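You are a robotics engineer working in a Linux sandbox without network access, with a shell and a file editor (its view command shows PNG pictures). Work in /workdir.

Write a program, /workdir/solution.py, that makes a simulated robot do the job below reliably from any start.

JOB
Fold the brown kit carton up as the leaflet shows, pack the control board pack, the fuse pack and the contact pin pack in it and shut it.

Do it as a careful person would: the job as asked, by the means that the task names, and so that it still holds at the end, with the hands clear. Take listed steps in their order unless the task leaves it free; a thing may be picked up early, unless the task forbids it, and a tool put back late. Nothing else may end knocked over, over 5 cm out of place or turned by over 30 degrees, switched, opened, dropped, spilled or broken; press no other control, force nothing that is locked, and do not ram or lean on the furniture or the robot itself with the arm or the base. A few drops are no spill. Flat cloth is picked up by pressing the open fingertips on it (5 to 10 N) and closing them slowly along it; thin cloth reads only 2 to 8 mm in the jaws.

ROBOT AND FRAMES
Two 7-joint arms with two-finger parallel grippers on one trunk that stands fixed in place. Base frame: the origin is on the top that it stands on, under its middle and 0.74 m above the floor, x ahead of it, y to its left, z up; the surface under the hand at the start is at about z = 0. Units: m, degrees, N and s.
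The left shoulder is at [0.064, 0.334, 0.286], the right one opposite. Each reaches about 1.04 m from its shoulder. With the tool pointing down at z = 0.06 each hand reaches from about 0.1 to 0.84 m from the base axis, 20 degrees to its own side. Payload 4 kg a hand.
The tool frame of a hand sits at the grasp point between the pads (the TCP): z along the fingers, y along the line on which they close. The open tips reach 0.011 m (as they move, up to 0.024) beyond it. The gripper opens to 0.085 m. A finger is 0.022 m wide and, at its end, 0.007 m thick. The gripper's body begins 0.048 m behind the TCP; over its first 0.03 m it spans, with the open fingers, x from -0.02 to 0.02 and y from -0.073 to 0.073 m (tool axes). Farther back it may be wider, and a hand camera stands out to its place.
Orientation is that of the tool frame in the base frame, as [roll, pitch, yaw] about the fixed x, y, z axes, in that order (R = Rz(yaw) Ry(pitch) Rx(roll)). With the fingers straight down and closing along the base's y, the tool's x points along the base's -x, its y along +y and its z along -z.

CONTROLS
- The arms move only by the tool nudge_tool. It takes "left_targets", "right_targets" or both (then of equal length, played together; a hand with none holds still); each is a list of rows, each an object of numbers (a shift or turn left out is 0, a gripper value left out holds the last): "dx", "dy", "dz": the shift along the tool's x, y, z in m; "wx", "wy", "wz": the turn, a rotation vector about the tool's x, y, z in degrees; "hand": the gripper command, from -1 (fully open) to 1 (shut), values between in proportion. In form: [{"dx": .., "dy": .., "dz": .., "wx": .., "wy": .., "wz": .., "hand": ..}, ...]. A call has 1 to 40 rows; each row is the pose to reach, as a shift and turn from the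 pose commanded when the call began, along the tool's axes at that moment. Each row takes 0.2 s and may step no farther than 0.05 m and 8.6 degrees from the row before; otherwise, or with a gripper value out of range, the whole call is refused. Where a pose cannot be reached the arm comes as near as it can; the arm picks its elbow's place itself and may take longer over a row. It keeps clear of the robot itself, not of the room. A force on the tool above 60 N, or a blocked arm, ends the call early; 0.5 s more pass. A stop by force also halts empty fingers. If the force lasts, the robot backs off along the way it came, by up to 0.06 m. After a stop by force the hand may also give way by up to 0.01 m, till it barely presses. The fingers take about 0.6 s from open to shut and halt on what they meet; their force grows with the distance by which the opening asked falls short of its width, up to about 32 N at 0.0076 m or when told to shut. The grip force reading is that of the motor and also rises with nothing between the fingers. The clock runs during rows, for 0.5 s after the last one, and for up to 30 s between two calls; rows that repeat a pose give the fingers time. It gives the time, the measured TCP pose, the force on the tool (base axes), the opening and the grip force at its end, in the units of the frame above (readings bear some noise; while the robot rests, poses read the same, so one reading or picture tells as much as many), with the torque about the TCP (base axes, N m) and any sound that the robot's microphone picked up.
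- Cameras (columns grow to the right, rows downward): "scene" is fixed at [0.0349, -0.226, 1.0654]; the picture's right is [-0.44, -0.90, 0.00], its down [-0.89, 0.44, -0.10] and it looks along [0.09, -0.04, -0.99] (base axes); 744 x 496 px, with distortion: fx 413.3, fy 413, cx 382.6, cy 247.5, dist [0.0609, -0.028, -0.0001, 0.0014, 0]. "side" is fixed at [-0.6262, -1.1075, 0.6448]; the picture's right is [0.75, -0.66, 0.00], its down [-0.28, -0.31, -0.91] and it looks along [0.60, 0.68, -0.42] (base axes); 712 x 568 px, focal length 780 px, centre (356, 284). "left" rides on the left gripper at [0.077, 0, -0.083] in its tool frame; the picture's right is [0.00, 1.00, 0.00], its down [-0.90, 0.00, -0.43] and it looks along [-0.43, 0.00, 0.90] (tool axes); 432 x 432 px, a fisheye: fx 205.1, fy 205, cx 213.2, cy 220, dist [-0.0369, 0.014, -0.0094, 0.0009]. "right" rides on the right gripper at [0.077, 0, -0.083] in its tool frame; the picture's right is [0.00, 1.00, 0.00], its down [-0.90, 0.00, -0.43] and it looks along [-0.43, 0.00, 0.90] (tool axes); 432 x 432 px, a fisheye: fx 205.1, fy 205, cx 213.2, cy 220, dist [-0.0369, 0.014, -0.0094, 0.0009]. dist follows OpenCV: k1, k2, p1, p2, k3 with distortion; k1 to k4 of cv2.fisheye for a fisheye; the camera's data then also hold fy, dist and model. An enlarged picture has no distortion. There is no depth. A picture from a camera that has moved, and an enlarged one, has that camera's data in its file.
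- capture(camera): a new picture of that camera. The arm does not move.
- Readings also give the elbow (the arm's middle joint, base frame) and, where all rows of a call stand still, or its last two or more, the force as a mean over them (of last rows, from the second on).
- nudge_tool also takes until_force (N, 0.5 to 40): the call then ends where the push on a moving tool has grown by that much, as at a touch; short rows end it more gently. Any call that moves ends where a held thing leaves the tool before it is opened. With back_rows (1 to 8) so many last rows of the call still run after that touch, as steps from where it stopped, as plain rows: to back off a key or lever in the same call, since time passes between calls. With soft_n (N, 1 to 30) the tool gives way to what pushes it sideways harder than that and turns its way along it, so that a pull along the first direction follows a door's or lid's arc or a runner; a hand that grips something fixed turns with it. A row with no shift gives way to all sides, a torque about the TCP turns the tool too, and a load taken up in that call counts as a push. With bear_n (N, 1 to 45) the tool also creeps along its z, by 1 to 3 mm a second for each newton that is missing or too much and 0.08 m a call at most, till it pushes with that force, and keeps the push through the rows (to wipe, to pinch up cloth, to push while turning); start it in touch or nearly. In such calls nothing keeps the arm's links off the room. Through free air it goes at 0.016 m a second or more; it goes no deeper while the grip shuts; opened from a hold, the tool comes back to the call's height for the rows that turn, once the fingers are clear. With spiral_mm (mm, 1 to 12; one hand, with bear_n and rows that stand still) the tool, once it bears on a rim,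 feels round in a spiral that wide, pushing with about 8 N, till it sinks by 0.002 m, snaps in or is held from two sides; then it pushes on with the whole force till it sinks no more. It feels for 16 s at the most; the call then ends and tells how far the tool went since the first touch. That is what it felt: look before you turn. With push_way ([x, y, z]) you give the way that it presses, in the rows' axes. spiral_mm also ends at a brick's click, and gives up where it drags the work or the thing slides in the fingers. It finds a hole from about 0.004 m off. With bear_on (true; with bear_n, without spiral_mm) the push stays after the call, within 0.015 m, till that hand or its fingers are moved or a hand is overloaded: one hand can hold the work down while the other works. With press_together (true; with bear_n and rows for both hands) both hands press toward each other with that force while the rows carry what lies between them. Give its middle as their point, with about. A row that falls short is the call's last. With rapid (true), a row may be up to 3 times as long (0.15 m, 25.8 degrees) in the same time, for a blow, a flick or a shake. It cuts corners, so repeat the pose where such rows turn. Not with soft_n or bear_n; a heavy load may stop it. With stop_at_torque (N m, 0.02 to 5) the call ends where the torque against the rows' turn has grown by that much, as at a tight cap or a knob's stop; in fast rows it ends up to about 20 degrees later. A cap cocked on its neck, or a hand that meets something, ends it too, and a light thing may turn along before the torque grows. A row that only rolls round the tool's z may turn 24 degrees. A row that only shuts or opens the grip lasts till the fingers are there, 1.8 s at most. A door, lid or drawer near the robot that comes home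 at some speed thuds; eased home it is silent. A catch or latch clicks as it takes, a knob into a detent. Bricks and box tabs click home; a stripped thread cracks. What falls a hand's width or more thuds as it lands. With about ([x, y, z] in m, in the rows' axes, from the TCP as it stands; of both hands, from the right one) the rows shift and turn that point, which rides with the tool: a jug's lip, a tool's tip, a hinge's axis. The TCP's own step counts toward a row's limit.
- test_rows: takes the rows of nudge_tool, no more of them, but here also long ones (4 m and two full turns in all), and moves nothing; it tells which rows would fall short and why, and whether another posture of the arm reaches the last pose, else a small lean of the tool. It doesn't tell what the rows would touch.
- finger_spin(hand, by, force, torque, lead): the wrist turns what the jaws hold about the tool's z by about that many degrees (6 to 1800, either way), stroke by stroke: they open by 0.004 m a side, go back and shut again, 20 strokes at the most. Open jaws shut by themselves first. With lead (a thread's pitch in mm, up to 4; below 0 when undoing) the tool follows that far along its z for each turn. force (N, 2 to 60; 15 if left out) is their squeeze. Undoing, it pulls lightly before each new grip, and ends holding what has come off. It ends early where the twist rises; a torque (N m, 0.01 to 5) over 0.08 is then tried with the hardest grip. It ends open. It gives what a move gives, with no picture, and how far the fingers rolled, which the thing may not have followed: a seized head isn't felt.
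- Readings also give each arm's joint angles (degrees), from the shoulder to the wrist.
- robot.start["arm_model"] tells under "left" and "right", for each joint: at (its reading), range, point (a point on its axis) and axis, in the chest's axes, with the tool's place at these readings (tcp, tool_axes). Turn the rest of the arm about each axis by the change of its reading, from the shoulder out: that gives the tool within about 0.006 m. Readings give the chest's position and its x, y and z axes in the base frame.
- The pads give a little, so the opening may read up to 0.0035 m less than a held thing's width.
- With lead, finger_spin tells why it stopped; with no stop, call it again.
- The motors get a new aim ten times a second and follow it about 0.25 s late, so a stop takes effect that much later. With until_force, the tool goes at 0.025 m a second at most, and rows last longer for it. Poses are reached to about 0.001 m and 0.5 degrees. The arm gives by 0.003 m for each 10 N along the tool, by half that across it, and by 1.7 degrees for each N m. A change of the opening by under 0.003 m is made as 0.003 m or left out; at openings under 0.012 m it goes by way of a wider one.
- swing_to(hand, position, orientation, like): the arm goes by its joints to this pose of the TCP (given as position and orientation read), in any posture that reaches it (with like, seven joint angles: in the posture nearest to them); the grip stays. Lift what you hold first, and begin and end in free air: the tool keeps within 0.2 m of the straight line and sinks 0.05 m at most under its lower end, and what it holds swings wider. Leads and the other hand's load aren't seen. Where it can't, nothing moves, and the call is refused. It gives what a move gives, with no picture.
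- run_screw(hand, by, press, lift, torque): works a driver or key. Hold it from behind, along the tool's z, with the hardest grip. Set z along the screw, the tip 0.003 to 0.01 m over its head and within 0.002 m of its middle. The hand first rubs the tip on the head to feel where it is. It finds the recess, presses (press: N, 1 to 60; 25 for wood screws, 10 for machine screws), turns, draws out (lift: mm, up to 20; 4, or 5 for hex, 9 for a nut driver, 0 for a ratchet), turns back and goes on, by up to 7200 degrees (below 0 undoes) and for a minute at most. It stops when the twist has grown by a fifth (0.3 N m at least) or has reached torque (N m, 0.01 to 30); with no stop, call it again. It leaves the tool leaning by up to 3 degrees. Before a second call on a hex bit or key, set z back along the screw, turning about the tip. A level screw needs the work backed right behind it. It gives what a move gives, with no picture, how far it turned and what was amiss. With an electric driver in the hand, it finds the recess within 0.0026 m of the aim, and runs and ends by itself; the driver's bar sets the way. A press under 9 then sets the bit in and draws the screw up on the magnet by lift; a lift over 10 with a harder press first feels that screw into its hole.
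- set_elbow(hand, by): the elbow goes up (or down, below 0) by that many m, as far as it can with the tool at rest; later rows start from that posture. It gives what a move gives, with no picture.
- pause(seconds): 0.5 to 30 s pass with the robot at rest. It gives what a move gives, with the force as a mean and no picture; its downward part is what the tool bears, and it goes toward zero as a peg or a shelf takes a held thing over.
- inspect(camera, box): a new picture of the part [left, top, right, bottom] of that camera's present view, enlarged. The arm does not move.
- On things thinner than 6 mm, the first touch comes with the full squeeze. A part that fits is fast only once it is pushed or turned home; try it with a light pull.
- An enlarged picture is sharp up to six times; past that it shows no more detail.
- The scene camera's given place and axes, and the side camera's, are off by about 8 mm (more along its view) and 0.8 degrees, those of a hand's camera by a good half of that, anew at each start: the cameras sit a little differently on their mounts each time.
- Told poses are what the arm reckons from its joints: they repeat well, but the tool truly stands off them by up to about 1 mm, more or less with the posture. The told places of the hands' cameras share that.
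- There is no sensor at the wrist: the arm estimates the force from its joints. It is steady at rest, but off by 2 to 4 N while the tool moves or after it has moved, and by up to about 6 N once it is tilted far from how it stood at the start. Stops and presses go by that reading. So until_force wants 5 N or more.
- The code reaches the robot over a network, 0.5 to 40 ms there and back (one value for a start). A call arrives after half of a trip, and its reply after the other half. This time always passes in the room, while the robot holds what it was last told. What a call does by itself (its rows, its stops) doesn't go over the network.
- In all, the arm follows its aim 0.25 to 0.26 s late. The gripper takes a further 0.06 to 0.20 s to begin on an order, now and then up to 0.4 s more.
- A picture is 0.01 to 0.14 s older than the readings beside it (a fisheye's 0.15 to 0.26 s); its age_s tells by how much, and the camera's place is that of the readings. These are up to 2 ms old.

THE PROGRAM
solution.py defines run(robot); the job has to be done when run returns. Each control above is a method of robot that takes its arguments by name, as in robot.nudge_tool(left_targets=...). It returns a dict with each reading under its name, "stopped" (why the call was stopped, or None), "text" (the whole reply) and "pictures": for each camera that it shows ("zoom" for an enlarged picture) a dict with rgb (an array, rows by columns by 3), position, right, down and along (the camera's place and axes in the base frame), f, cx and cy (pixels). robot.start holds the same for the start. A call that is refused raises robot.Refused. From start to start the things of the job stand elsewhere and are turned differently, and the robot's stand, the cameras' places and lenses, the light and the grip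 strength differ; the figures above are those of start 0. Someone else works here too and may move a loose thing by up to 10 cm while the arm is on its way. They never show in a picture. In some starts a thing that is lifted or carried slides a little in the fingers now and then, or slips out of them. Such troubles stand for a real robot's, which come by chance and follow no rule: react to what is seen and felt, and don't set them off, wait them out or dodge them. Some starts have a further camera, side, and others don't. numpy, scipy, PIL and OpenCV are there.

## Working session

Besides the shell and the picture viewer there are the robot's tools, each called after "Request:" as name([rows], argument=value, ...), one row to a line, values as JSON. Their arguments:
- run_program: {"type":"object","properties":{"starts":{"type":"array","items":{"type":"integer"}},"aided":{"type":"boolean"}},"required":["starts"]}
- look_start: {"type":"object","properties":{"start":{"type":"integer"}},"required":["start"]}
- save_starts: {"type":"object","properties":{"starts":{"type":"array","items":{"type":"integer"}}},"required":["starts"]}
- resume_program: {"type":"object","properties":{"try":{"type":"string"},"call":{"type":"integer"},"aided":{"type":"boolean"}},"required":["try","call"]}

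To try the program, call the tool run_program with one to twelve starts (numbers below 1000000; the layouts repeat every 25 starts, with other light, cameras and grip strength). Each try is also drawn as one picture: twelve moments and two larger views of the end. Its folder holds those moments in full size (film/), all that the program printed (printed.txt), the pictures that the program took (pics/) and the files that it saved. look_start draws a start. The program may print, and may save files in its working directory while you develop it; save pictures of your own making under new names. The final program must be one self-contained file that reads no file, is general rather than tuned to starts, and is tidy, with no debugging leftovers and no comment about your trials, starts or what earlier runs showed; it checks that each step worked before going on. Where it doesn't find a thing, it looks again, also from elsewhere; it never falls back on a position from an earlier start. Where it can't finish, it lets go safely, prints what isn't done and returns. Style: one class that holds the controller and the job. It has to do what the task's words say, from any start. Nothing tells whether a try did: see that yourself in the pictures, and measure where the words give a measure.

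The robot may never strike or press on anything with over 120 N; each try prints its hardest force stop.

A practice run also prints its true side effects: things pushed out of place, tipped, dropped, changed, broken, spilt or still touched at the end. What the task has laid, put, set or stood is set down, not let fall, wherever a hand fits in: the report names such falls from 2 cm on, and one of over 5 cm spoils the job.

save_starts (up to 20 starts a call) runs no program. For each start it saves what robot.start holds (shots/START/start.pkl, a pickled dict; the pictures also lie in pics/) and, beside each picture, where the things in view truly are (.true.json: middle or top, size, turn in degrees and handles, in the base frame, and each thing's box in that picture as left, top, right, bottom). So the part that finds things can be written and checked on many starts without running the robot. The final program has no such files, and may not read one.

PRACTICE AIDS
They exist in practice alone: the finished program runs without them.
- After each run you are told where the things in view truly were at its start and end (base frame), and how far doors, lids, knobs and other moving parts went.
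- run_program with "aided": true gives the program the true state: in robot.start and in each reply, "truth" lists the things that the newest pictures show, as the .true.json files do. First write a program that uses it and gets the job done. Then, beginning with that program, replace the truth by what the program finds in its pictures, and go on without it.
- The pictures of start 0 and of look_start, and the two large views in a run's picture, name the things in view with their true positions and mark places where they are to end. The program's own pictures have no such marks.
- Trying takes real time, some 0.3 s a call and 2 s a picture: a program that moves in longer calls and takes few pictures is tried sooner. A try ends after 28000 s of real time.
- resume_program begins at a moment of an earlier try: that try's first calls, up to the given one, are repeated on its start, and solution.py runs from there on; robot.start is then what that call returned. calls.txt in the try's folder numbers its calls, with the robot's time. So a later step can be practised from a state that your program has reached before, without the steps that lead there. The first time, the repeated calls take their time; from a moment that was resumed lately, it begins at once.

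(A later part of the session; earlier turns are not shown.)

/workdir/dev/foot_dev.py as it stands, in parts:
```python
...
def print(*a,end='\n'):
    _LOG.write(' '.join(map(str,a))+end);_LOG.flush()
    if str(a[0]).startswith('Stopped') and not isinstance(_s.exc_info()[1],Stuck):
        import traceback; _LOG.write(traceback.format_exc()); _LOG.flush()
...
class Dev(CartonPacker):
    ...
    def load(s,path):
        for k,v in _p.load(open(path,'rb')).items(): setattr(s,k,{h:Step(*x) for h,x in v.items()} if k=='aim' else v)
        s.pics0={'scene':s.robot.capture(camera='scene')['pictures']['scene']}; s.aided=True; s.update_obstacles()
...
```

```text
truly, parts that move: brown kit carton right front ear turns from 90 (shut) to 0 (open) degrees: -0 at the start, -50.2 to 144.4 on the way, 89.6 at the end; brown kit carton right side turns from 90 (shut) to 0 (open) degrees: 0 at the start, 0 to 152.4 on the way, 89.5 at the end; brown kit carton right back ear turns from 90 (shut) to 0 (open) degrees: 0 at the start, -50.2 to 143 on the way, 89.5 at the end; brown kit carton front wall turns from 90 (shut) to 0 (open) degrees: -0 at the start, -0.3 to 90.6 on the way, 89.4 at the end; brown kit carton wall top turns from 90 (shut) to 0 (open) degrees: -0 at the start, -0 to 87.7 on the way, 86.7 at the end; brown kit carton inner wall turns from 90 (shut) to 0 (open) degrees: 0 at the start, 0 to 118.5 on the way, 92.5 at the end; brown kit carton right lid wing turns from 90 (shut) to 0 (open) degrees: 0 at the start, 0 to 164.7 on the way, 91.1 at the end; brown kit carton back wall turns from 90 (shut) to 0 (open) degrees: -0 at the start, -4.1 to 90.5 on the way, 87.5 at the end

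start 116: the program ran to its end; ended at 1118 s after 693 calls; force stops 0; side effects: none; picture: runs/082_start116/film.png
truly, at the start (base frame, m): brown kit carton middle [0.233, -0.298, 0.002], turned 14.0 degrees; control board pack middle [0.035, 0.133, 0.01], turned 83.0 degrees; brown kit carton inside top [0.233, -0.297, 0.003], turned 14.0 degrees; fuse pack middle [0.172, 0.081, 0.009], turned -9.0 degrees; contact pin pack middle [0.097, -0.637, 0.009], turned 123.0 degrees; brown kit carton right lid wing middle [0.288, -0.079, 0.002], turned to 0.0 degrees (shut 90.0, open 0.0); brown kit carton right back ear middle [0.321, -0.173, 0.002], turned to 0.0 degrees (shut 90.0, open 0.0); brown kit carton right front ear middle [0.37, -0.37, 0.002], turned to -0.0 degrees (shut 90.0, open 0.0); brown kit carton inner wall middle [0.27, -0.449, 0.002], turned to 0.0 degrees (shut 90.0, open 0.0); brown kit carton lid middle [0.186, -0.108, 0.002], turned to 0.0 degrees (shut 90.0, open 0.0); brown kit carton wall top middle [0.264, -0.423, 0.002], turned to -0.0 degrees (shut 90.0, open 0.0); brown kit carton lid flap middle [0.164, -0.019, 0.002], turned to 0.0 degrees (shut 90.0, open 0.0); brown kit carton front wall middle [0.257, -0.396, 0.002], turned to -0.0 degrees (shut 90.0, open 0.0); brown kit carton right side middle [0.345, -0.27, 0.002], turned to 0.0 degrees (shut 90.0, open 0.0); brown kit carton back wall middle [0.209, -0.2, 0.002], turned to -0.0 degrees (shut 90.0, open 0.0); brown kit carton left lid wing middle [0.083, -0.13, 0.002], turned to 0.0 degrees (shut 90.0, open 0.0)
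truly, at the end (base frame, m): brown kit carton middle [0.242, 0.072, 0.002], turned -1.0 degrees; control board pack middle [0.209, 0.059, 0.013], turned 89.0 degrees; brown kit carton inside top [0.242, 0.074, 0.003], turned -1.0 degrees; fuse pack middle [0.278, 0.116, 0.012], turned -1.0 degrees; contact pin pack middle [0.28, 0.05, 0.012], turned -91.0 degrees; brown kit carton wall top middle [0.24, -0.001, 0.05], turned to 88.8 degrees (shut 90.0, open 0.0); brown kit carton lid middle [0.242, 0.079, 0.048], turned to 93.4 degrees (shut 90.0, open 0.0); brown kit carton right front ear middle [0.303, -0.003, 0.026], turned to 89.6 degrees (shut 90.0, open 0.0); brown kit carton front wall middle [0.24, -0.004, 0.026], turned to 89.4 degrees (shut 90.0, open 0.0); brown kit carton inner wall middle [0.24, 0.003, 0.026], turned to 90.3 degrees (shut 90.0, open 0.0); brown kit carton back wall middle [0.244, 0.15, 0.026], turned to 88.0 degrees (shut 90.0, open 0.0); brown kit carton lid flap middle [0.24, 0.007, 0.026], turned to 86.4 degrees (shut 90.0, open 0.0); brown kit carton right back ear middle [0.308, 0.144, 0.026], turned to 89.4 degrees (shut 90.0, open 0.0); brown kit carton right lid wing middle [0.329, 0.074, 0.029], turned to 89.2 degrees (shut 90.0, open 0.0); brown kit carton left back ear middle [0.179, 0.147, 0.026], turned to 89.4 degrees (shut 90.0, open 0.0); brown kit carton right side middle [0.334, 0.07, 0.026], turned to 89.4 degrees (shut 90.0, open 0.0)
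truly, parts that move: brown kit carton right lid wing turns from 90 (shut) to 0 (open) degrees: 0 at the start, 0 to 161.3 on the way, 89.2 at the end; brown kit carton right back ear turns from 90 (shut) to 0 (open) degrees: 0 at the start, -45.9 to 145.2 on the way, 89.4 at the end; brown kit carton right front ear turns from 90 (shut) to 0 (open) degrees: -0 at the start, -45.9 to 144.8 on the way, 89.6 at the end; brown kit carton inner wall turns from 90 (shut) to 0 (open) degrees: 0 at the start, 0 to 115.5 on the way, 90.3 at the end; brown kit carton lid turns from 90 (shut) to 0 (open) degrees: 0 at the start, -0.5 to 93.4 on the way, 93.4 at the end; brown kit carton wall top turns from 90 (shut) to 0 (open) degrees: -0 at the start, -0 to 89.5 on the way, 88.8 at the end; brown kit carton lid flap turns from 90 (shut) to 0 (open) degrees: 0 at the start, 0 to 107.6 on the way, 86.4 at the end; brown kit carton front wall turns from 90 (shut) to 0 (open) degrees: -0 at the start, -0.6 to 90.6 on the way, 89.4 at the end

start 117: the program ran to its end; ended at 1215 s after 753 calls; force stops 0; side effects: none; picture: runs/082_start117/film.png
truly, at the start (base frame, m): brown kit carton middle [0.057, -0.159, 0.002], turned -14.0 degrees; control board pack middle [0.149, 0.223, 0.01], turned 136.0 degrees; brown kit carton inside top [0.058, -0.157, 0.003], turned -14.0 degrees; fuse pack middle [-0.004, 0.254, 0.009], turned -169.0 degrees; contact pin pack middle [0.214, -0.361, 0.009], turned -15.0 degrees; brown kit carton right lid wing middle [0.208, 0.009, 0.002], turned to 0.0 degrees (shut 90.0, open 0.0); brown kit carton right back ear middle [0.194, -0.09, 0.002], turned to 0.0 degrees (shut 90.0, open 0.0); brown kit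 carton right side middle [0.17, -0.187, 0.002], turned to 0.0 degrees (shut 90.0, open 0.0); brown kit carton lid middle [0.106, 0.032, 0.002], turned to 0.0 degrees (shut 90.0, open 0.0); brown kit carton lid flap middle [0.128, 0.12, 0.002], turned to 0.0 degrees (shut 90.0, open 0.0); brown kit carton back wall middle [0.082, -0.061, 0.002], turned to 0.0 degrees (shut 90.0, open 0.0); brown kit carton right front ear middle [0.144, -0.286, 0.002], turned to -0.0 degrees (shut 90.0, open 0.0)
truly, at the end (base frame, m): brown kit carton middle [0.241, 0.154, 0.002], turned -2.0 degrees; control board pack middle [0.206, 0.141, 0.013], turned -92.0 degrees; brown kit carton inside top [0.241, 0.155, 0.003], turned -2.0 degrees; fuse pack middle [0.277, 0.197, 0.012], turned -1.0 degrees; contact pin pack middle [0.28, 0.132, 0.012], turned 88.0 degrees; brown kit carton wall top middle [0.239, 0.08, 0.05], turned to 88.5 degrees (shut 90.0, open 0.0); brown kit carton lid middle [0.241, 0.161, 0.048], turned to 93.8 degrees (shut 90.0, open 0.0); brown kit carton front wall middle [0.239, 0.077, 0.026], turned to 89.4 degrees (shut 90.0, open 0.0); brown kit carton right front ear middle [0.301, 0.078, 0.026], turned to 89.6 degrees (shut 90.0, open 0.0); brown kit carton inner wall middle [0.239, 0.084, 0.026], turned to 90.7 degrees (shut 90.0, open 0.0); brown kit carton back wall middle [0.243, 0.231, 0.026], turned to 87.5 degrees (shut 90.0, open 0.0); brown kit carton lid flap middle [0.239, 0.088, 0.027], turned to 85.9 degrees (shut 90.0, open 0.0); brown kit carton right back ear middle [0.308, 0.225, 0.026], turned to 89.4 degrees (shut 90.0, open 0.0); brown kit carton right lid wing middle [0.328, 0.156, 0.029], turned to 89.7 degrees (shut 90.0, open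 0.0); brown kit carton right side middle [0.333, 0.151, 0.026], turned to 89.4 degrees (shut 90.0, open 0.0); brown kit carton left front ear middle [0.176, 0.082, 0.026], turned to 89.6 degrees (shut 90.0, open 0.0)
truly, parts that move: brown kit carton right lid wing turns from 90 (shut) to 0 (open) degrees: 0 at the start, 0 to 160.6 on the way, 89.7 at the end; brown kit carton right back ear turns from 90 (shut) to 0 (open) degrees: 0 at the start, -53.4 to 145.7 on the way, 89.4 at the end; brown kit carton right side turns from 90 (shut) to 0 (open) degrees: 0 at the start, 0 to 153.2 on the way, 89.4 at the end; brown kit carton lid turns from 90 (shut) to 0 (open) degrees: 0 at the start, -0.5 to 93.8 on the way, 93.8 at the end; brown kit carton lid flap turns from 90 (shut) to 0 (open) degrees: 0 at the start, 0 to 104.3 on the way, 85.9 at the end; brown kit carton back wall turns from 90 (shut) to 0 (open) degrees: 0 at the start, -4.3 to 90.5 on the way, 87.5 at the end; brown kit carton right front ear turns from 90 (shut) to 0 (open) degrees: -0 at the start, -53.4 to 146.2 on the way, 89.6 at the end; brown kit carton left lid wing turns from 90 (shut) to 0 (open) degrees: 0 at the start, 0 to 162 on the way, 95 at the end

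start 118: the program ran to its end; ended at 210 s after 135 calls; force stops 0; side effects: none; picture: runs/082_start118/film.png
truly, at the start (base frame, m): brown kit carton middle [0.094, 0.144, 0.002], turned 5.0 degrees; control board pack middle [0.048, 0.549, 0.01], turned -45.0 degrees; brown kit carton inside top [0.094, 0.146, 0.003], turned 5.0 degrees; fuse pack middle [0.193, 0.541, 0.009], turned -137.0 degrees; contact pin pack middle [0.08, -0.172, 0.009], turned 133.0 degrees; brown kit carton right front ear middle [0.217, 0.052, 0.002], turned to -0.0 degrees (shut 90.0, open 0.0); brown kit carton right side middle [0.209, 0.154, 0.002], turned to 0.0 degrees (shut 90.0, open 0.0); brown kit carton right back ear middle [0.201, 0.254, 0.002], turned to 0.0 degrees (shut 90.0, open 0.0); brown kit carton wall top middle [0.104, 0.016, 0.002], turned to -0.0 degrees (shut 90.0, open 0.0); brown kit carton front wall middle [0.102, 0.044, 0.002], turned to -0.0 degrees (shut 90.0, open 0.0); brown kit carton inner wall middle [0.107, -0.01, 0.002], turned to 0.0 degrees (shut 90.0, open 0.0); brown kit carton right lid wing middle [0.182, 0.351, 0.002], turned to 0.0 degrees (shut 90.0, open 0.0); brown kit carton back wall middle [0.086, 0.245, 0.002], turned to -0.0 degrees (shut 90.0, open 0.0)
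truly, at the end (base frame, m): brown kit carton middle [0.094, 0.144, 0.002], turned 5.0 degrees; control board pack middle [0.055, 0.521, 0.043], turned 135.0 degrees; brown kit carton inside top [0.094, 0.146, 0.003], turned 5.0 degrees; fuse pack middle [0.193, 0.541, 0.009], turned -137.0 degrees; contact pin pack middle [0.08, -0.172, 0.009], turned 133.0 degrees; brown kit carton right front ear middle [0.217, 0.052, 0.002], turned to -0.0 degrees (shut 90.0, open 0.0); brown kit carton right side middle [0.209, 0.154, 0.002], turned to 0.0 degrees (shut 90.0, open 0.0); brown kit carton inner wall middle [0.107, -0.01, 0.002], turned to 0.0 degrees (shut 90.0, open 0.0); brown kit carton wall top middle [0.104, 0.016, 0.002], turned to -0.0 degrees (shut 90.0, open 0.0); brown kit carton front wall middle [0.102, 0.044, 0.002], turned to -0.0 degrees (shut 90.0, open 0.0); brown kit carton right back ear middle [0.201, 0.254, 0.002], turned to 0.0 degrees (shut 90.0, open 0.0); brown kit carton left front ear middle [-0.013, 0.033, 0.002], turned to -0.0 degrees (shut 90.0, open 0.0); brown kit carton back wall middle [0.086, 0.245, 0.002], turned to -0.0 degrees (shut 90.0, open 0.0)
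truly, parts that move: brown kit carton right front ear turns from 90 (shut) to 0 (open) degrees: -0 at the start, -0 to -0 on the way, -0 at the end; brown kit carton right side turns from 90 (shut) to 0 (open) degrees: 0 at the start, 0 to 0 on the way, 0 at the end; brown kit carton right back ear turns from 90 (shut) to 0 (open) degrees: 0 at the start, 0 to 0 on the way, 0 at the end; brown kit carton wall top turns from 90 (shut) to 0 (open) degrees: -0 at the start, -0 to -0 on the way, -0 at the end; brown kit carton front wall turns from 90 (shut) to 0 (open) degrees: -0 at the start, -0 to -0 on the way, -0 at the end; brown kit carton inner wall turns from 90 (shut) to 0 (open) degrees: 0 at the start, 0 to 0 on the way, 0 at the end; brown kit carton right lid wing turns from 90 (shut) to 0 (open) degrees: 0 at the start, 0 to 0 on the way, 0 at the end; brown kit carton back wall turns from 90 (shut) to 0 (open) degrees: -0 at the start, -0 to -0 on the way, -0 at the end

start 119: the program ran to its end; ended at 1375 s after 850 calls; force stops 0; side effects: none; picture: runs/082_start119/film.png
truly, at the start (base frame, m): brown kit carton middle [0.051, -0.16, 0.002], turned -163.0 degrees; control board pack middle [-0.002, -0.598, 0.01], turned -15.0 degrees; brown kit carton inside top [0.051, -0.162, 0.003], turned -163.0 degrees; fuse pack middle [0.235, -0.619, 0.009], turned 3.0 degrees; contact pin pack middle [0.083, 0.113, 0.009], turned -160.0 degrees; leaflet middle [0.395, -0.201, 0.133], turned -102.0 degrees; tape dispenser middle [0.53, -0.73, 0.036], turned -80.0 degrees; brown kit carton left side middle [0.162, -0.127, 0.002], turned to 0.0 degrees (shut 90.0, open 0.0); brown kit carton left front ear middle [0.132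, -0.029, 0.002], turned to -0.0 degrees (shut 90.0, open 0.0); clipboard middle [0.46, 0.23, 0.009], turned -87.0 degrees; brown kit carton left back ear middle [0.19, -0.223, 0.002], turned to 0.0 degrees (shut 90.0, open 0.0); brown kit carton lid flap middle [0.133, -0.435, 0.002], turned to 0.0 degrees (shut 90.0, open 0.0); brown kit carton left lid wing middle [0.209, -0.321, 0.002], turned to 0.0 degrees (shut 90.0, open 0.0); brown kit carton front wall middle [0.022, -0.064, 0.002], turned to -0.0 degrees (shut 90.0, open 0.0)
truly, at the end (base frame, m): brown kit carton middle [0.213, -0.086, 0.002], turned 170.0 degrees; control board pack middle [0.181, -0.065, 0.013], turned 80.0 degrees; brown kit carton inside top [0.212, -0.088, 0.003], turned 170.0 degrees; fuse pack middle [0.24, -0.132, 0.012], turned 170.0 degrees; contact pin pack middle [0.256, -0.072, 0.012], turned 80.0 degrees; leaflet middle [0.39, -0.201, 0.133], turned -103.0 degrees; brown kit carton lid middle [0.212, -0.093, 0.046], turned to 95.1 degrees (shut 90.0, open 0.0); brown kit carton back wall middle [0.199, -0.162, 0.026], turned to 87.5 degrees (shut 90.0, open 0.0); brown kit carton left lid wing middle [0.297, -0.106, 0.028], turned to 91.0 degrees (shut 90.0, open 0.0); brown kit carton left side middle [0.303, -0.103, 0.026], turned to 89.7 degrees (shut 90.0, open 0.0); brown kit carton wall top middle [0.226, -0.014, 0.05], turned to 89.1 degrees (shut 90.0, open 0.0); brown kit carton right back ear middle [0.136, -0.146, 0.026], turned to 89.4 degrees (shut 90.0, open 0.0); brown kit carton left front ear middle [0.287, -0.025, 0.026], turned to 89.6 degrees (shut 90.0, open 0.0); brown kit carton right lid wing middle [0.128, -0.075, 0.028], turned to 96.2 degrees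 (shut 90.0, open 0.0); brown kit carton inner wall middle [0.225, -0.017, 0.026], turned to 90.1 degrees (shut 90.0, open 0.0); brown kit carton lid flap middle [0.225, -0.022, 0.023], turned to 84.6 degrees (shut 90.0, open 0.0)
truly, parts that move: brown kit carton left side turns from 90 (shut) to 0 (open) degrees: 0 at the start, 0 to 156.8 on the way, 89.7 at the end; brown kit carton left front ear turns from 90 (shut) to 0 (open) degrees: -0 at the start, -65.3 to 144.9 on the way, 89.6 at the end; brown kit carton left back ear turns from 90 (shut) to 0 (open) degrees: 0 at the start, -65.3 to 146.8 on the way, 89.4 at the end; brown kit carton lid flap turns from 90 (shut) to 0 (open) degrees: 0 at the start, 0 to 105.9 on the way, 84.6 at the end; brown kit carton left lid wing turns from 90 (shut) to 0 (open) degrees: 0 at the start, 0 to 163.2 on the way, 91 at the end; brown kit carton front wall turns from 90 (shut) to 0 (open) degrees: -0 at the start, -0.4 to 90.6 on the way, 89.4 at the end; brown kit carton back wall turns from 90 (shut) to 0 (open) degrees: -0 at the start, -3.7 to 90.5 on the way, 87.5 at the end; brown kit carton lid turns from 90 (shut) to 0 (open) degrees: 0 at the start, -0.6 to 95.1 on the way, 95.1 at the end

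start 123: the program ran to its end; ended at 1124 s after 681 calls; force stops 0; side effects: none; picture: runs/082_start123/film.png
truly, at the start (base frame, m): brown kit carton middle [0.176, 0.12, 0.002], turned 26.0 degrees; control board pack middle [0.061, 0.548, 0.01], turned -79.0 degrees; brown kit carton inside top [0.176, 0.122, 0.003], turned 26.0 degrees; fuse pack middle [0.247, 0.546, 0.009], turned -168.0 degrees; contact pin pack middle [0.218, -0.189, 0.009], turned -133.0 degrees; brown kit carton right front ear middle [0.325, 0.079, 0.002], turned to -0.0 degrees (shut 90.0, open 0.0); brown kit carton inner wall middle [0.245, -0.019, 0.002], turned to 0.0 degrees (shut 90.0, open 0.0); brown kit carton wall top middle [0.233, 0.005, 0.002], turned to -0.0 degrees (shut 90.0, open 0.0); brown kit carton front wall middle [0.221, 0.03, 0.002], turned to -0.0 degrees (shut 90.0, open 0.0); brown kit carton right side middle [0.28, 0.171, 0.002], turned to 0.0 degrees (shut 90.0, open 0.0); brown kit carton left front ear middle [0.118, -0.023, 0.002], turned to -0.0 degrees (shut 90.0, open 0.0); brown kit carton right back ear middle [0.236, 0.261, 0.002], turned to 0.0 degrees (shut 90.0, open 0.0); brown kit carton right lid wing middle [0.183, 0.346, 0.002], turned to 0.0 degrees (shut 90.0, open 0.0); brown kit carton left side middle [0.073, 0.069, 0.002], turned to 0.0 degrees (shut 90.0, open 0.0); brown kit carton back wall middle [0.132, 0.211, 0.002], turned to -0.0 degrees (shut 90.0, open 0.0)
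truly, at the end (base frame, m): brown kit carton middle [0.239, 0.156, 0.002], turned 0.0 degrees; control board pack middle [0.203, 0.14, 0.013], turned 90.0 degrees; brown kit carton inside top [0.239, 0.158, 0.003], turned 0.0 degrees; fuse pack middle [0.272, 0.202, 0.012], turned 1.0 degrees; contact pin pack middle [0.275, 0.135, 0.012], turned -90.0 degrees; brown kit carton wall top middle [0.239, 0.082, 0.05], turned to 86.5 degrees (shut 90.0, open 0.0); brown kit carton lid middle [0.239, 0.163, 0.048], turned to 93.8 degrees (shut 90.0, open 0.0); brown kit carton front wall middle [0.239, 0.079, 0.026], turned to 89.4 degrees (shut 90.0, open 0.0); brown kit carton right front ear middle [0.301, 0.082, 0.026], turned to 89.6 degrees (shut 90.0, open 0.0); brown kit carton inner wall middle [0.239, 0.086, 0.026], turned to 92.7 degrees (shut 90.0, open 0.0); brown kit carton lid flap middle [0.239, 0.091, 0.027], turned to 85.9 degrees (shut 90.0, open 0.0); brown kit carton back wall middle [0.239, 0.234, 0.026], turned to 87.5 degrees (shut 90.0, open 0.0); brown kit carton right back ear middle [0.304, 0.229, 0.026], turned to 89.5 degrees (shut 90.0, open 0.0); brown kit carton right lid wing middle [0.326, 0.16, 0.03], turned to 90.3 degrees (shut 90.0, open 0.0); brown kit carton right side middle [0.331, 0.156, 0.026], turned to 89.4 degrees (shut 90.0, open 0.0); brown kit carton left back ear middle [0.174, 0.229, 0.026], turned to 89.5 degrees (shut 90.0, open 0.0)
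truly, parts that move: brown kit carton right front ear turns from 90 (shut) to 0 (open) degrees: -0 at the start, -52.7 to 145.5 on the way, 89.6 at the end; brown kit carton inner wall turns from 90 (shut) to 0 (open) degrees: 0 at the start, 0 to 122.2 on the way, 92.7 at the end; brown kit carton wall top turns from 90 (shut) to 0 (open) degrees: -0 at the start, -0 to 87.6 on the way, 86.5 at the end; brown kit carton front wall turns from 90 (shut) to 0 (open) degrees: -0 at the start, -0.6 to 90.5 on the way, 89.4 at the end; brown kit carton right side turns from 90 (shut) to 0 (open) degrees: 0 at the start, 0 to 153 on the way, 89.4 at the end; brown kit carton left front ear turns from 90 (shut) to 0 (open) degrees: -0 at the start, -53.7 to 146.7 on the way, 90 at the end; brown kit carton right back ear turns from 90 (shut) to 0 (open) degrees: 0 at the start, -52.6 to 144.9 on the way, 89.5 at the end; brown kit carton right lid wing turns from 90 (shut) to 0 (open) degrees: 0 at the start, 0 to 162.2 on the way, 90.3 at the end

start 124: the program ran to its end; ended at 1130 s after 690 calls; force stops 0; side effects: none; picture: runs/082_start124/film.png
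truly, at the start (base frame, m): brown kit carton middle [0.267, -0.297, 0.002], turned 0.0 degrees; control board pack middle [0.16, 0.127, 0.01], turned -17.0 degrees; brown kit carton inside top [0.267, -0.295, 0.003], turned 0.0 degrees; fuse pack middle [0.277, 0.152, 0.009], turned -33.0 degrees; contact pin pack middle [0.186, -0.57, 0.009], turned 107.0 degrees; brown kit carton right front ear middle [0.383, -0.399, 0.002], turned to -0.0 degrees (shut 90.0, open 0.0); brown kit carton right lid wing middle [0.372, -0.097, 0.002], turned to 0.0 degrees (shut 90.0, open 0.0); brown kit carton inner wall middle [0.268, -0.452, 0.002], turned to 0.0 degrees (shut 90.0, open 0.0); brown kit carton wall top middle [0.268, -0.425, 0.002], turned to -0.0 degrees (shut 90.0, open 0.0); brown kit carton right back ear middle [0.382, -0.196, 0.002], turned to 0.0 degrees (shut 90.0, open 0.0); brown kit carton front wall middle [0.268, -0.398, 0.002], turned to -0.0 degrees (shut 90.0, open 0.0); brown kit carton right side middle [0.383, -0.296, 0.002], turned to 0.0 degrees (shut 90.0, open 0.0); brown kit carton lid flap middle [0.266, -0.01, 0.002], turned to 0.0 degrees (shut 90.0, open 0.0); brown kit carton lid middle [0.266, -0.101, 0.002], turned to 0.0 degrees (shut 90.0, open 0.0); brown kit carton back wall middle [0.267, -0.196, 0.002], turned to -0.0 degrees (shut 90.0, open 0.0)
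truly, at the end (base frame, m): brown kit carton middle [0.24, 0.158, 0.002], turned -1.0 degrees; control board pack middle [0.205, 0.146, 0.013], turned -91.0 degrees; brown kit carton inside top [0.24, 0.159, 0.003], turned -1.0 degrees; fuse pack middle [0.274, 0.204, 0.012], turned 179.0 degrees; contact pin pack middle [0.277, 0.136, 0.012], turned 89.0 degrees; brown kit carton wall top middle [0.238, 0.084, 0.05], turned to 88.7 degrees (shut 90.0, open 0.0); brown kit carton lid middle [0.24, 0.165, 0.048], turned to 93.8 degrees (shut 90.0, open 0.0); brown kit carton front wall middle [0.238, 0.081, 0.026], turned to 89.4 degrees (shut 90.0, open 0.0); brown kit carton right front ear middle [0.301, 0.083, 0.026], turned to 89.6 degrees (shut 90.0, open 0.0); brown kit carton inner wall middle [0.238, 0.088, 0.026], turned to 90.5 degrees (shut 90.0, open 0.0); brown kit carton back wall middle [0.241, 0.235, 0.026], turned to 87.5 degrees (shut 90.0, open 0.0); brown kit carton lid flap middle [0.238, 0.092, 0.027], turned to 85.9 degrees (shut 90.0, open 0.0); brown kit carton right back ear middle [0.306, 0.23, 0.026], turned to 89.4 degrees (shut 90.0, open 0.0); brown kit carton right lid wing middle [0.327, 0.16, 0.03], turned to 90.2 degrees (shut 90.0, open 0.0); brown kit carton right side middle [0.331, 0.156, 0.026], turned to 89.4 degrees (shut 90.0, open 0.0); brown kit carton left back ear middle [0.176, 0.232, 0.026], turned to 89.4 degrees (shut 90.0, open 0.0)
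truly, parts that move: brown kit carton right front ear turns from 90 (shut) to 0 (open) degrees: -0 at the start, -43.9 to 145 on the way, 89.6 at the end; brown kit carton right lid wing turns from 90 (shut) to 0 (open) degrees: 0 at the start, 0 to 162.1 on the way, 90.2 at the end; brown kit carton inner wall turns from 90 (shut) to 0 (open) degrees: 0 at the start, 0 to 114.7 on the way, 90.5 at the end; brown kit carton wall top turns from 90 (shut) to 0 (open) degrees: -0 at the start, -0 to 90 on the way, 88.7 at the end; brown kit carton right back ear turns from 90 (shut) to 0 (open) degrees: 0 at the start, -43.8 to 145.4 on the way, 89.4 at the end; brown kit carton front wall turns from 90 (shut) to 0 (open) degrees: -0 at the start, -0.8 to 90.6 on the way, 89.4 at the end; brown kit carton right side turns from 90 (shut) to 0 (open) degrees: 0 at the start, 0 to 150.6 on the way, 89.4 at the end; brown kit carton lid flap turns from 90 (shut) to 0 (open) degrees: 0 at the start, 0 to 104.4 on the way, 85.9 at the end
```

```bash
cd /workdir; tail -n 42 runs/082_start103/log.txt | cut -c1-200; echo; cat runs/082_start118/log.txt | cut -c1-220
```

```text
  #404 nudge_tool ['heard: click, click']
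  #408 nudge_tool ['stopped in row 4 (left hand): the force on the tool passed its limit at 60 N (the readings are from after the stop); the commanded pose is now the measured one']
  #408 t703 c56 r tip [  2.  -60.4  76.2] lag [0. 0. 0.] F [ 0.  0. -0.] w 0.0 SHORT
#408 t703 c56 TROUBLE a hand was stopped on its way
#413 t706 c57  moved5 [ 0.271 -0.077] 1 err [0.7 0.1] 0.3 {'front': (89, 89), 'rim': (62, 86), 'inner': (101, 94)} 
#413 t706 c58 == rim r -0.0 -0.1 v c1.2 pin 0.00,0.15 0.0 0.0 v c2.1
#419 t713 c58  track [ 0.271 -0.077] 1 err [0.5 0.3] 0.4 {'rim': (62, 86)} 
#426 t720 c59  track [ 0.271 -0.077] 1 err [0.5 0.4] 0.4 {'rim': (62, 86)} 
  #429 nudge_tool ['stopped in row 10 (right hand): the force on the tool passed its limit at 64 N (the readings are from after the stop); the commanded pose is now the measured one']
  #429 t729 c59 r tip [-13.  -76.3  40.7] lag [0. 0. 0.] F [ 0. -1. -2.] w 0.0 SHORT
#429 t729 c59 TROUBLE a hand was stopped on its way
#434 t733 c59  moved31 [ 0.267 -0.046] -0 err [0.7 0. ] 0.1 {'rim': (59, 85)} 
#434 t733 c60 == rim r -0.0 -0.1 v c0.8 pin 0.00,0.15 0.0 0.0 v c2.1
#440 t739 c60  track [ 0.267 -0.046] -0 err [0.7 0.2] 0.0 {'rim': (59, 85)} 
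#447 t745 c61  track [ 0.267 -0.046] -0 err [0.6 0.2] 0.0 {'rim': (59, 85)} 
  #450 nudge_tool ['stopped in row 10 (right hand): the force on the tool passed its limit at 63 N (the readings are from after the stop); the commanded pose is now the measured one']
  #450 t754 c61 r tip [-12.3 -78.7  40.9] lag [0. 0. 0.] F [-1.  1.  0.] w 0.0 SHORT
#450 t754 c61 TROUBLE a hand was stopped on its way
#455 t758 c61  moved40 [ 0.269 -0.006] 0 err [ 0.5 -0.1] 0.4 {'rim': (55, 84)} 
#455 t758 c62 == rim r -0.0 -0.1 v c0.3 pin 0.00,0.15 -0.3 -0.0 v c2.2
#461 t765 c62  track [ 0.269 -0.006] 0 err [ 0.7 -0. ] 0.5 {'rim': (55, 84)} 
#468 t771 c63  track [ 0.269 -0.006] 0 err [0.6 0.1] 0.5 {'rim': (55, 84)} 
  #472 nudge_tool ['stopped in row 12 (right hand): the force on the tool passed its limit at 66 N (the readings are from after the stop); the commanded pose is now the measured one']
  #472 t783 c63 r tip [-11.2 -83.1  20.8] lag [0. 0. 0.] F [ 1.  1. -1.] w 0.0 SHORT
#472 t783 c63 TROUBLE a hand was stopped on its way
#477 t787 c63  moved13 [0.264 0.007] -2 err [ 1.  -0.1] 0.6 {'rim': (59, 84)} 
#477 t787 c64 == rim r -0.0 -0.1 v c0.3 pin 0.00,0.15 -0.3 -0.0 v c2.2
#483 t793 c65  track [0.264 0.007] -2 err [ 1. -0.] 0.6 {'rim': (59, 84)} 
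#490 t799 c65  track [0.264 0.007] -2 err [0.9 0.1] 0.6 {'rim': (59, 84)} 
  #494 nudge_tool ['stopped in row 11 (right hand): the force on the tool passed its limit at 63 N (the readings are from after the stop); the commanded pose is now the measured one']
  #494 t810 c65 r tip [ -9.8 -82.7  21.8] lag [0. 0. 0.] F [-0. -0. -1.] w 0.0 SHORT
#494 t810 c65 TROUBLE a hand was stopped on its way
#499 t814 c65  moved15 [0.261 0.022] -3 err [ 1.4 -0.2] 0.2 {'rim': (59, 84)} 
#499 t814 c67 == rim r -0.0 -0.1 v c0.2 pin 0.00,0.15 -0.3 -0.0 v c2.2
#505 t820 c67  track [0.261 0.022] -3 err [ 1.  -0.2] 0.2 {'rim': (59, 84)} 
#512 t826 c67  track [0.261 0.022] -3 err [0.9 0.2] 0.2 {'rim': (59, 84)} 
  #516 nudge_tool ['stopped in row 11 (right hand): the force on the tool passed its limit at 65 N (the readings are from after the stop); the commanded pose is now the measured one']
  #516 t838 c67 r tip [ -9.5 -83.8  21.4] lag [0. 0. 0.] F [-0. -1. -0.] w 0.0 SHORT
#516 t838 c67 TROUBLE a hand was stopped on its way
#521 t842 c68  moved13 [0.259 0.036] -5 err [ 1.  -0.2] 0.4 {'rim': (62, 83)} 
Stopped, since a hand was stopped on its way. Not done: folding the rim, folding the flap, folding the near wing, folding the far wing, folding the back, making room to shut the carton, packing the co
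#523 t844 c68 END

#55 t118 c21  survey [0.094 0.144] 5 err [-0.5 -0. ] 0.3  shots13
#55 t118 c24 station far side [ 0.225 -0.075] 0 
#68 t142 c25 pack not seen board ['scene']
#77 t150 c25 pack not seen board ['scene', 'left', 'right']
  pack err board right [-36.9  49.6] -6.2
  pack err board left [ 58.8 -72.6] -89.4
#86 t161 c26 pack not seen board ['scene']
#94 t168 c27 pack not seen board ['scene', 'left', 'right']
  pack err board right [-30.6  38.7] -6.9
  pack err board left [ 54.1 -66.6] 87.5
#103 t178 c28 pack not seen board ['scene']
#112 t187 c28 pack not seen board ['scene', 'left', 'right']
  pack err board right [-27.5  40.3] -15.0
  pack err board left [ 45.6 -71.6] 88.1
#121 t196 c30 pack not seen board ['scene']
#130 t205 c30 pack not seen board ['scene', 'left', 'right']
  pack err board right [-25.3  37.4] -14.4
Stopped, since the control board pack cannot be set aside. Not done: laying the blank out, folding the far side, folding the near side, folding the far front ear, folding the far back ear, folding the near front ear, fol
#135 t210 c30 END
```

View /workdir/runs/082_start118/film.png

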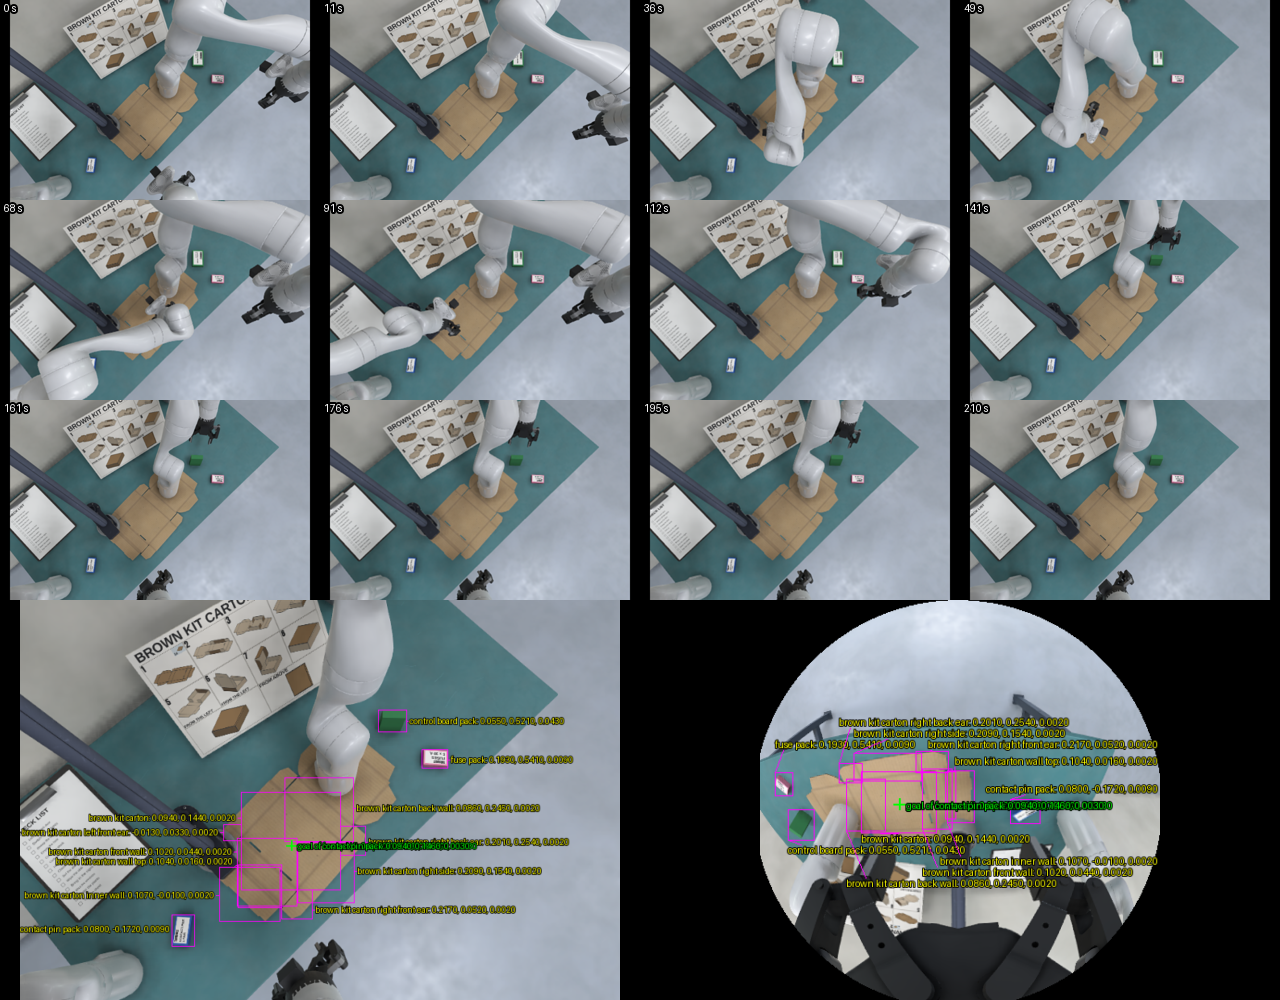

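```bash
cd /workdir; sed -n 54,70p runs/082_start118/calls.txt | tr '\n' ';'; ls runs/082_start118/pics | sed -n '1,200p' | grep png | tr '\n' ' '; ls runs/082_start118/film; cat dev/pv.py; grep -n "#39[0-9]\|#40[0-9]\|== rim" runs/082_start103/log.txt | head -8 | cut -c1-200; sed -n 396,410p runs/082_start103/calls.txt | tr '\n' ';'
```

```text
54 117.7 s pause;55 117.7 s capture;56 126.9 s swing_to;57 129.2 s swing_to;58 131.6 s swing_to;59 132.5 s nudge_tool;60 133.5 s pause;61 133.5 s capture;62 135.2 s nudge_tool;63 136.8 s nudge_tool;64 137.9 s nudge_tool;65 139.0 s nudge_tool;66 140.5 s nudge_tool;67 141.5 s pause;68 141.5 s capture;69 143.3 s swing_to;70 145.1 s swing_to;000_left.png 000_right.png 000_scene.png 000_side.png 006_scene.png 008_scene.png 014_left.png 020_left.png 023_left.png 028_left.png 040_right.png 045_right.png 050_right.png 055_right.png 061_scene.png 065_left.png 069_right.png 076_left.png 084_scene.png 089_scene.png 091_left.png 093_right.png 097_right.png 101_left.png 103_scene.png 107_scene.png 109_left.png 111_right.png 114_right.png 119_left.png 121_scene.png 126_scene.png 128_left.png 130_right.png 133_right.png 138_left.png 140_scene.png 145_scene.png 147_left.png 149_right.png 152_right.png 00_0s.png
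01_11s.png
02_36s.png
03_49s.png
04_68s.png
05_91s.png
06_112s.png
07_141s.png
08_161s.png
09_176s.png
10_195s.png
11_210s.png
# pv.py RUN_START n1,n2.. [height] : pictures taken at those calls -> s1.png
import sys,glob,cv2,numpy as np
D='/workdir/runs/'+sys.argv[1]; Hh=int(sys.argv[3]) if len(sys.argv)>3 else 400
calls=[l.split() for l in open(D+'/calls.txt')]; pics=sorted(f for f in glob.glob(D+'/pics/*.png') if not f.split('/')[-1].startswith('000')); pics.sort(key=lambda f:int(f.split('/')[-1].split('_')[0]))
ns=[int(c[0]) for c in calls if c[3] in('capture','inspect')]
ims=[]
for n in sys.argv[2].split(','):
    f=glob.glob(D+'/film/%s*'%n[1:])[0] if n[0]=='f' else pics[ns.index(int(n))]; im=cv2.imread(f); im=cv2.resize(im,None,fx=Hh/im.shape[0],fy=Hh/im.shape[0],interpolation=cv2.INTER_AREA); cv2.putText(im,n,(5,20),0,.6,(0,0,255),2); ims.append(im)
cv2.imwrite('/workdir/dev/s1.png',np.hstack(ims))
27:#376 t646 c55 == rim r -0.0 -0.1 v c1.0 pin 0.00,0.15 0.0 0.0 v c2.2
28:  #404 nudge_tool ['heard: click, click']
29:  #408 nudge_tool ['stopped in row 4 (left hand): the force on the tool passed its limit at 60 N (the readings are from after the stop); the commanded pose is now the measured one']
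30:  #408 t703 c56 r tip [  2.  -60.4  76.2] lag [0. 0. 0.] F [ 0.  0. -0.] w 0.0 SHORT
31:#408 t703 c56 TROUBLE a hand was stopped on its way
33:#413 t706 c58 == rim r -0.0 -0.1 v c1.2 pin 0.00,0.15 0.0 0.0 v c2.1
40:#434 t733 c60 == rim r -0.0 -0.1 v c0.8 pin 0.00,0.15 0.0 0.0 v c2.1
47:#455 t758 c62 == rim r -0.0 -0.1 v c0.3 pin 0.00,0.15 -0.3 -0.0 v c2.2
396 679.4 s capture;397 680.4 s pause;398 680.5 s capture;399 682.0 s nudge_tool;400 685.9 s nudge_tool;401 689.4 s nudge_tool;402 692.6 s nudge_tool;403 694.1 s nudge_tool;404 695.4 s nudge_tool;405 697.9 s pause;406 699.7 s nudge_tool;407 701.4 s nudge_tool;408 702.7 s nudge_tool;409 704.5 s nudge_tool;410 705.5 s pause;
```

```bash
cd /workdir/dev; python3 pv.py 082_start118 61,f07,76 432; cat > /tmp/q.py <<'E'
import pickle,json,numpy as np
m=pickle.load(open('/workdir/runs/082_start118/map.pkl','rb'))
for k,v in m['packs'].items(): print(k,v[:2,3],np.degrees(np.arctan2(v[1,0],v[0,0])))
print(m['camera_errors'])
print(open('/workdir/runs/082_start118/pics/065_left.json').read())
E
python3 /tmp/q.py; cat ../runs/082_start118/printed.txt | head
```

```text
control board pack [0.0459375 0.548175 ] 135.22500000000002
fuse pack [0.1897375 0.540675 ] 40.615
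contact pin pack [ 0.08075 -0.17   ] 132.9
{'scene': array([-0.00049676,  0.01601156,  0.01055109, -0.00105277, -0.00016822,
       -0.00025345]), 'left': array([-0.00016389, -0.00430839, -0.00337876,  0.00028243,  0.00355561,
       -0.00701443]), 'right': array([ 0.00103968, -0.00134812,  0.00042165,  0.00123397,  0.00088776,
        0.00265862])}
{"position": [0.2452, 0.4543, 0.4437], "right": [0.7052, 0.709, -0.0013], "down": [0.6401, -0.6357, 0.4315], "along": [0.3051, -0.3051, -0.9022], "f": 205.1, "cx": 213.2, "cy": 220.0, "fy": 205.0, "dist": [-0.0369, 0.014, -0.0094, 0.0009], "model": "fisheye", "age_s": 0.181}Traceback (most recent call last):
  File "/workdir/dev/pv.py", line 8, in <module>
    f=glob.glob(D+'/film/%s*'%n[1:])[0] if n[0]=='f' else pics[ns.index(int(n))]; im=cv2.imread(f); im=cv2.resize(im,None,fx=Hh/im.shape[0],fy=Hh/im.shape[0],interpolation=cv2.INTER_AREA); cv2.putText(im,n,(5,20),0,.6,(0,0,255),2); ims.append(im)
                                                               ~~~~~~~~^^^^^^^^
ValueError: 76 is not in list
```

View /workdir/dev/s1.png

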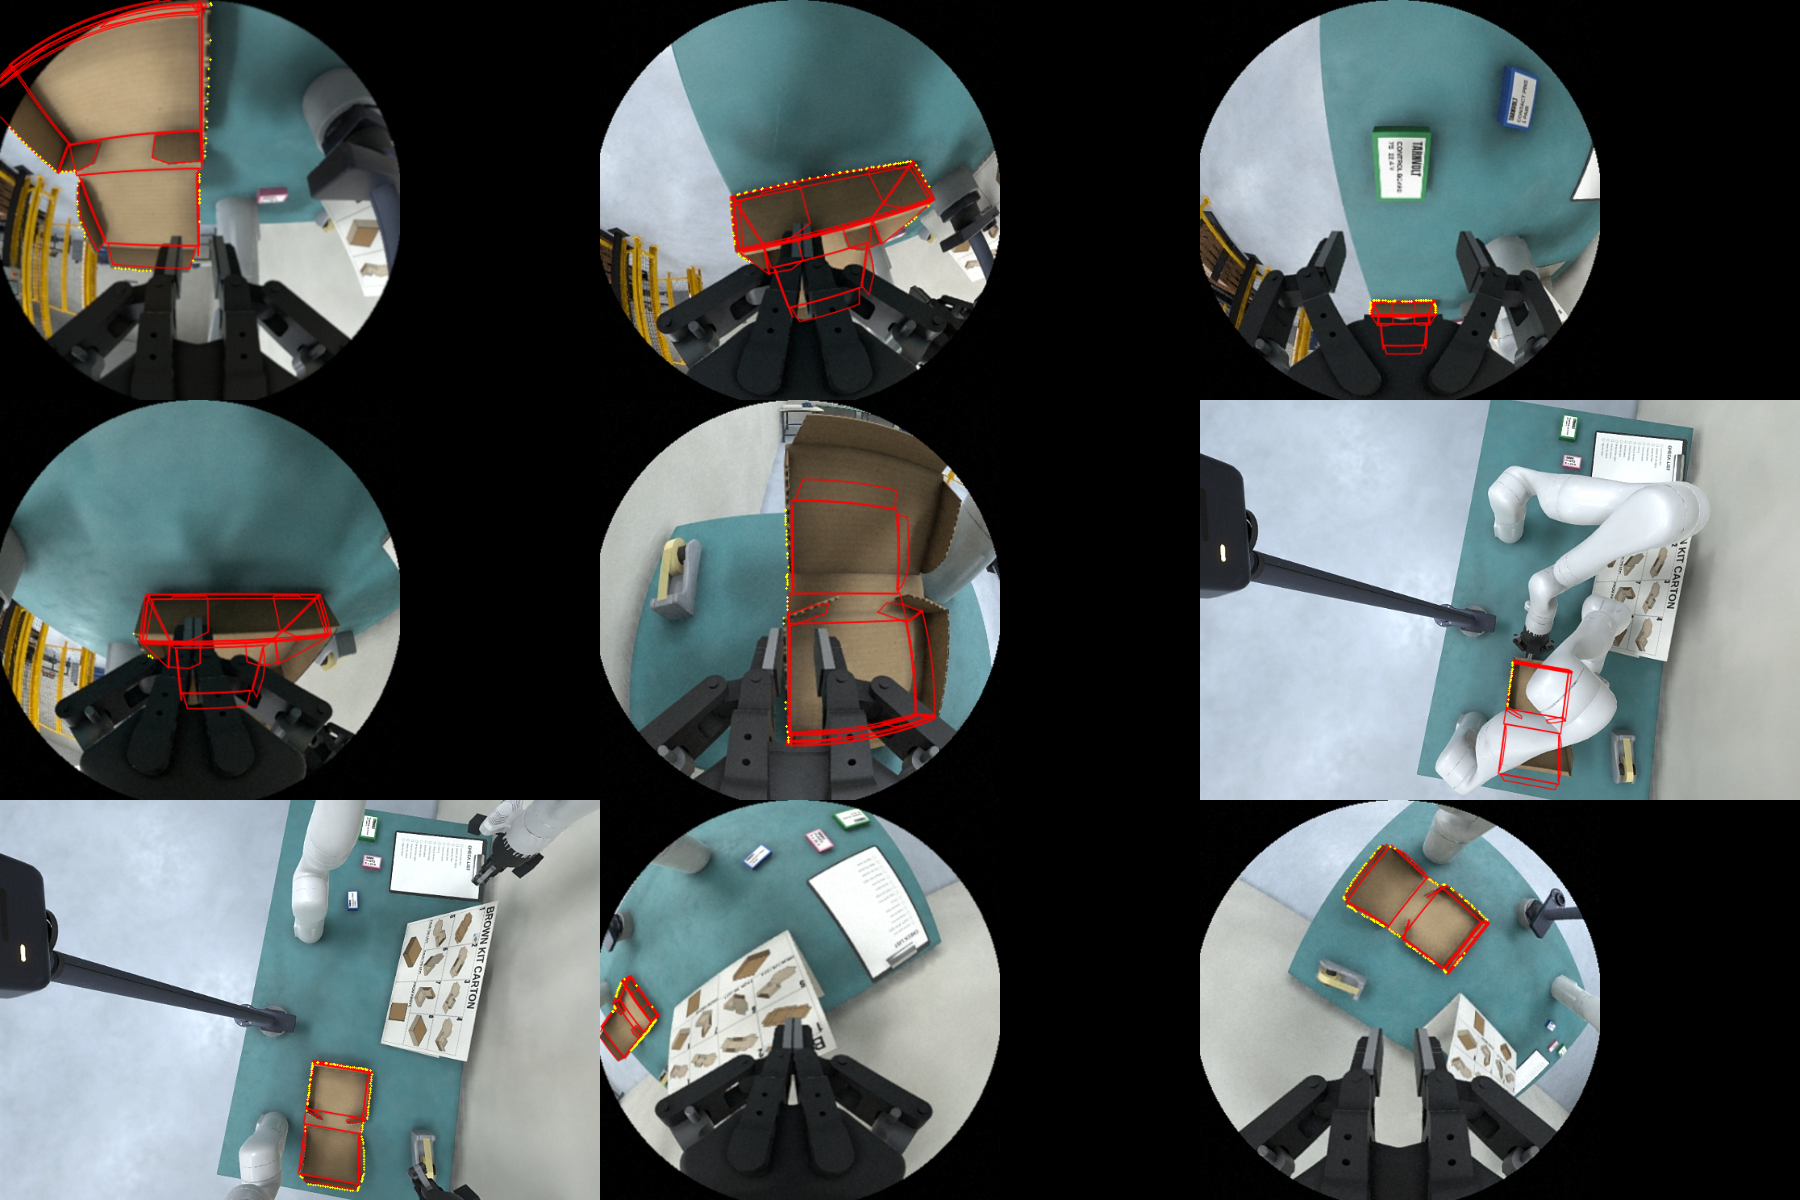

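```bash
cd /workdir/dev; python3 pv.py 082_start118 61,f07,77 432; cat > /tmp/q.py <<'E'
import sys; sys.path.insert(0,'/workdir/dev')
from st import *
import inspect,st; print(inspect.getsource(st))
E
python3 /tmp/q.py; cat ../runs/082_start118/pics/076_left.json
```

```text
import sys; sys.path.insert(0,'/workdir/dev')
from fake import *
def loaded(run,n):
    i=int(run.split('start')[1]); f=Fake(i%25); f.i=i; d=FakeDev(f); d.load('/workdir/runs/%s/state%d.pkl'%(run,n)); return d

def mapped(run):
    i=int(run.split('start')[1]); f=Fake(i%25); f.i=i; d=FakeDev(f)
    for k,v in pickle.load(open('/workdir/runs/%s/map.pkl'%run,'rb')).items(): setattr(d,k,v)
    d.leaflet_home=d.leaflet; d.update_obstacles(); d.clear_view(); return d

{"position": [-0.0262, 0.6186, 0.1847], "right": [0.7041, 0.7101, -0.0007], "down": [0.532, -0.5267, 0.6629], "along": [0.4704, -0.4672, -0.7487], "f": 205.1, "cx": 213.2, "cy": 220.0, "fy": 205.0, "dist": [-0.0369, 0.014, -0.0094, 0.0009], "model": "fisheye", "age_s": 0.168}
```

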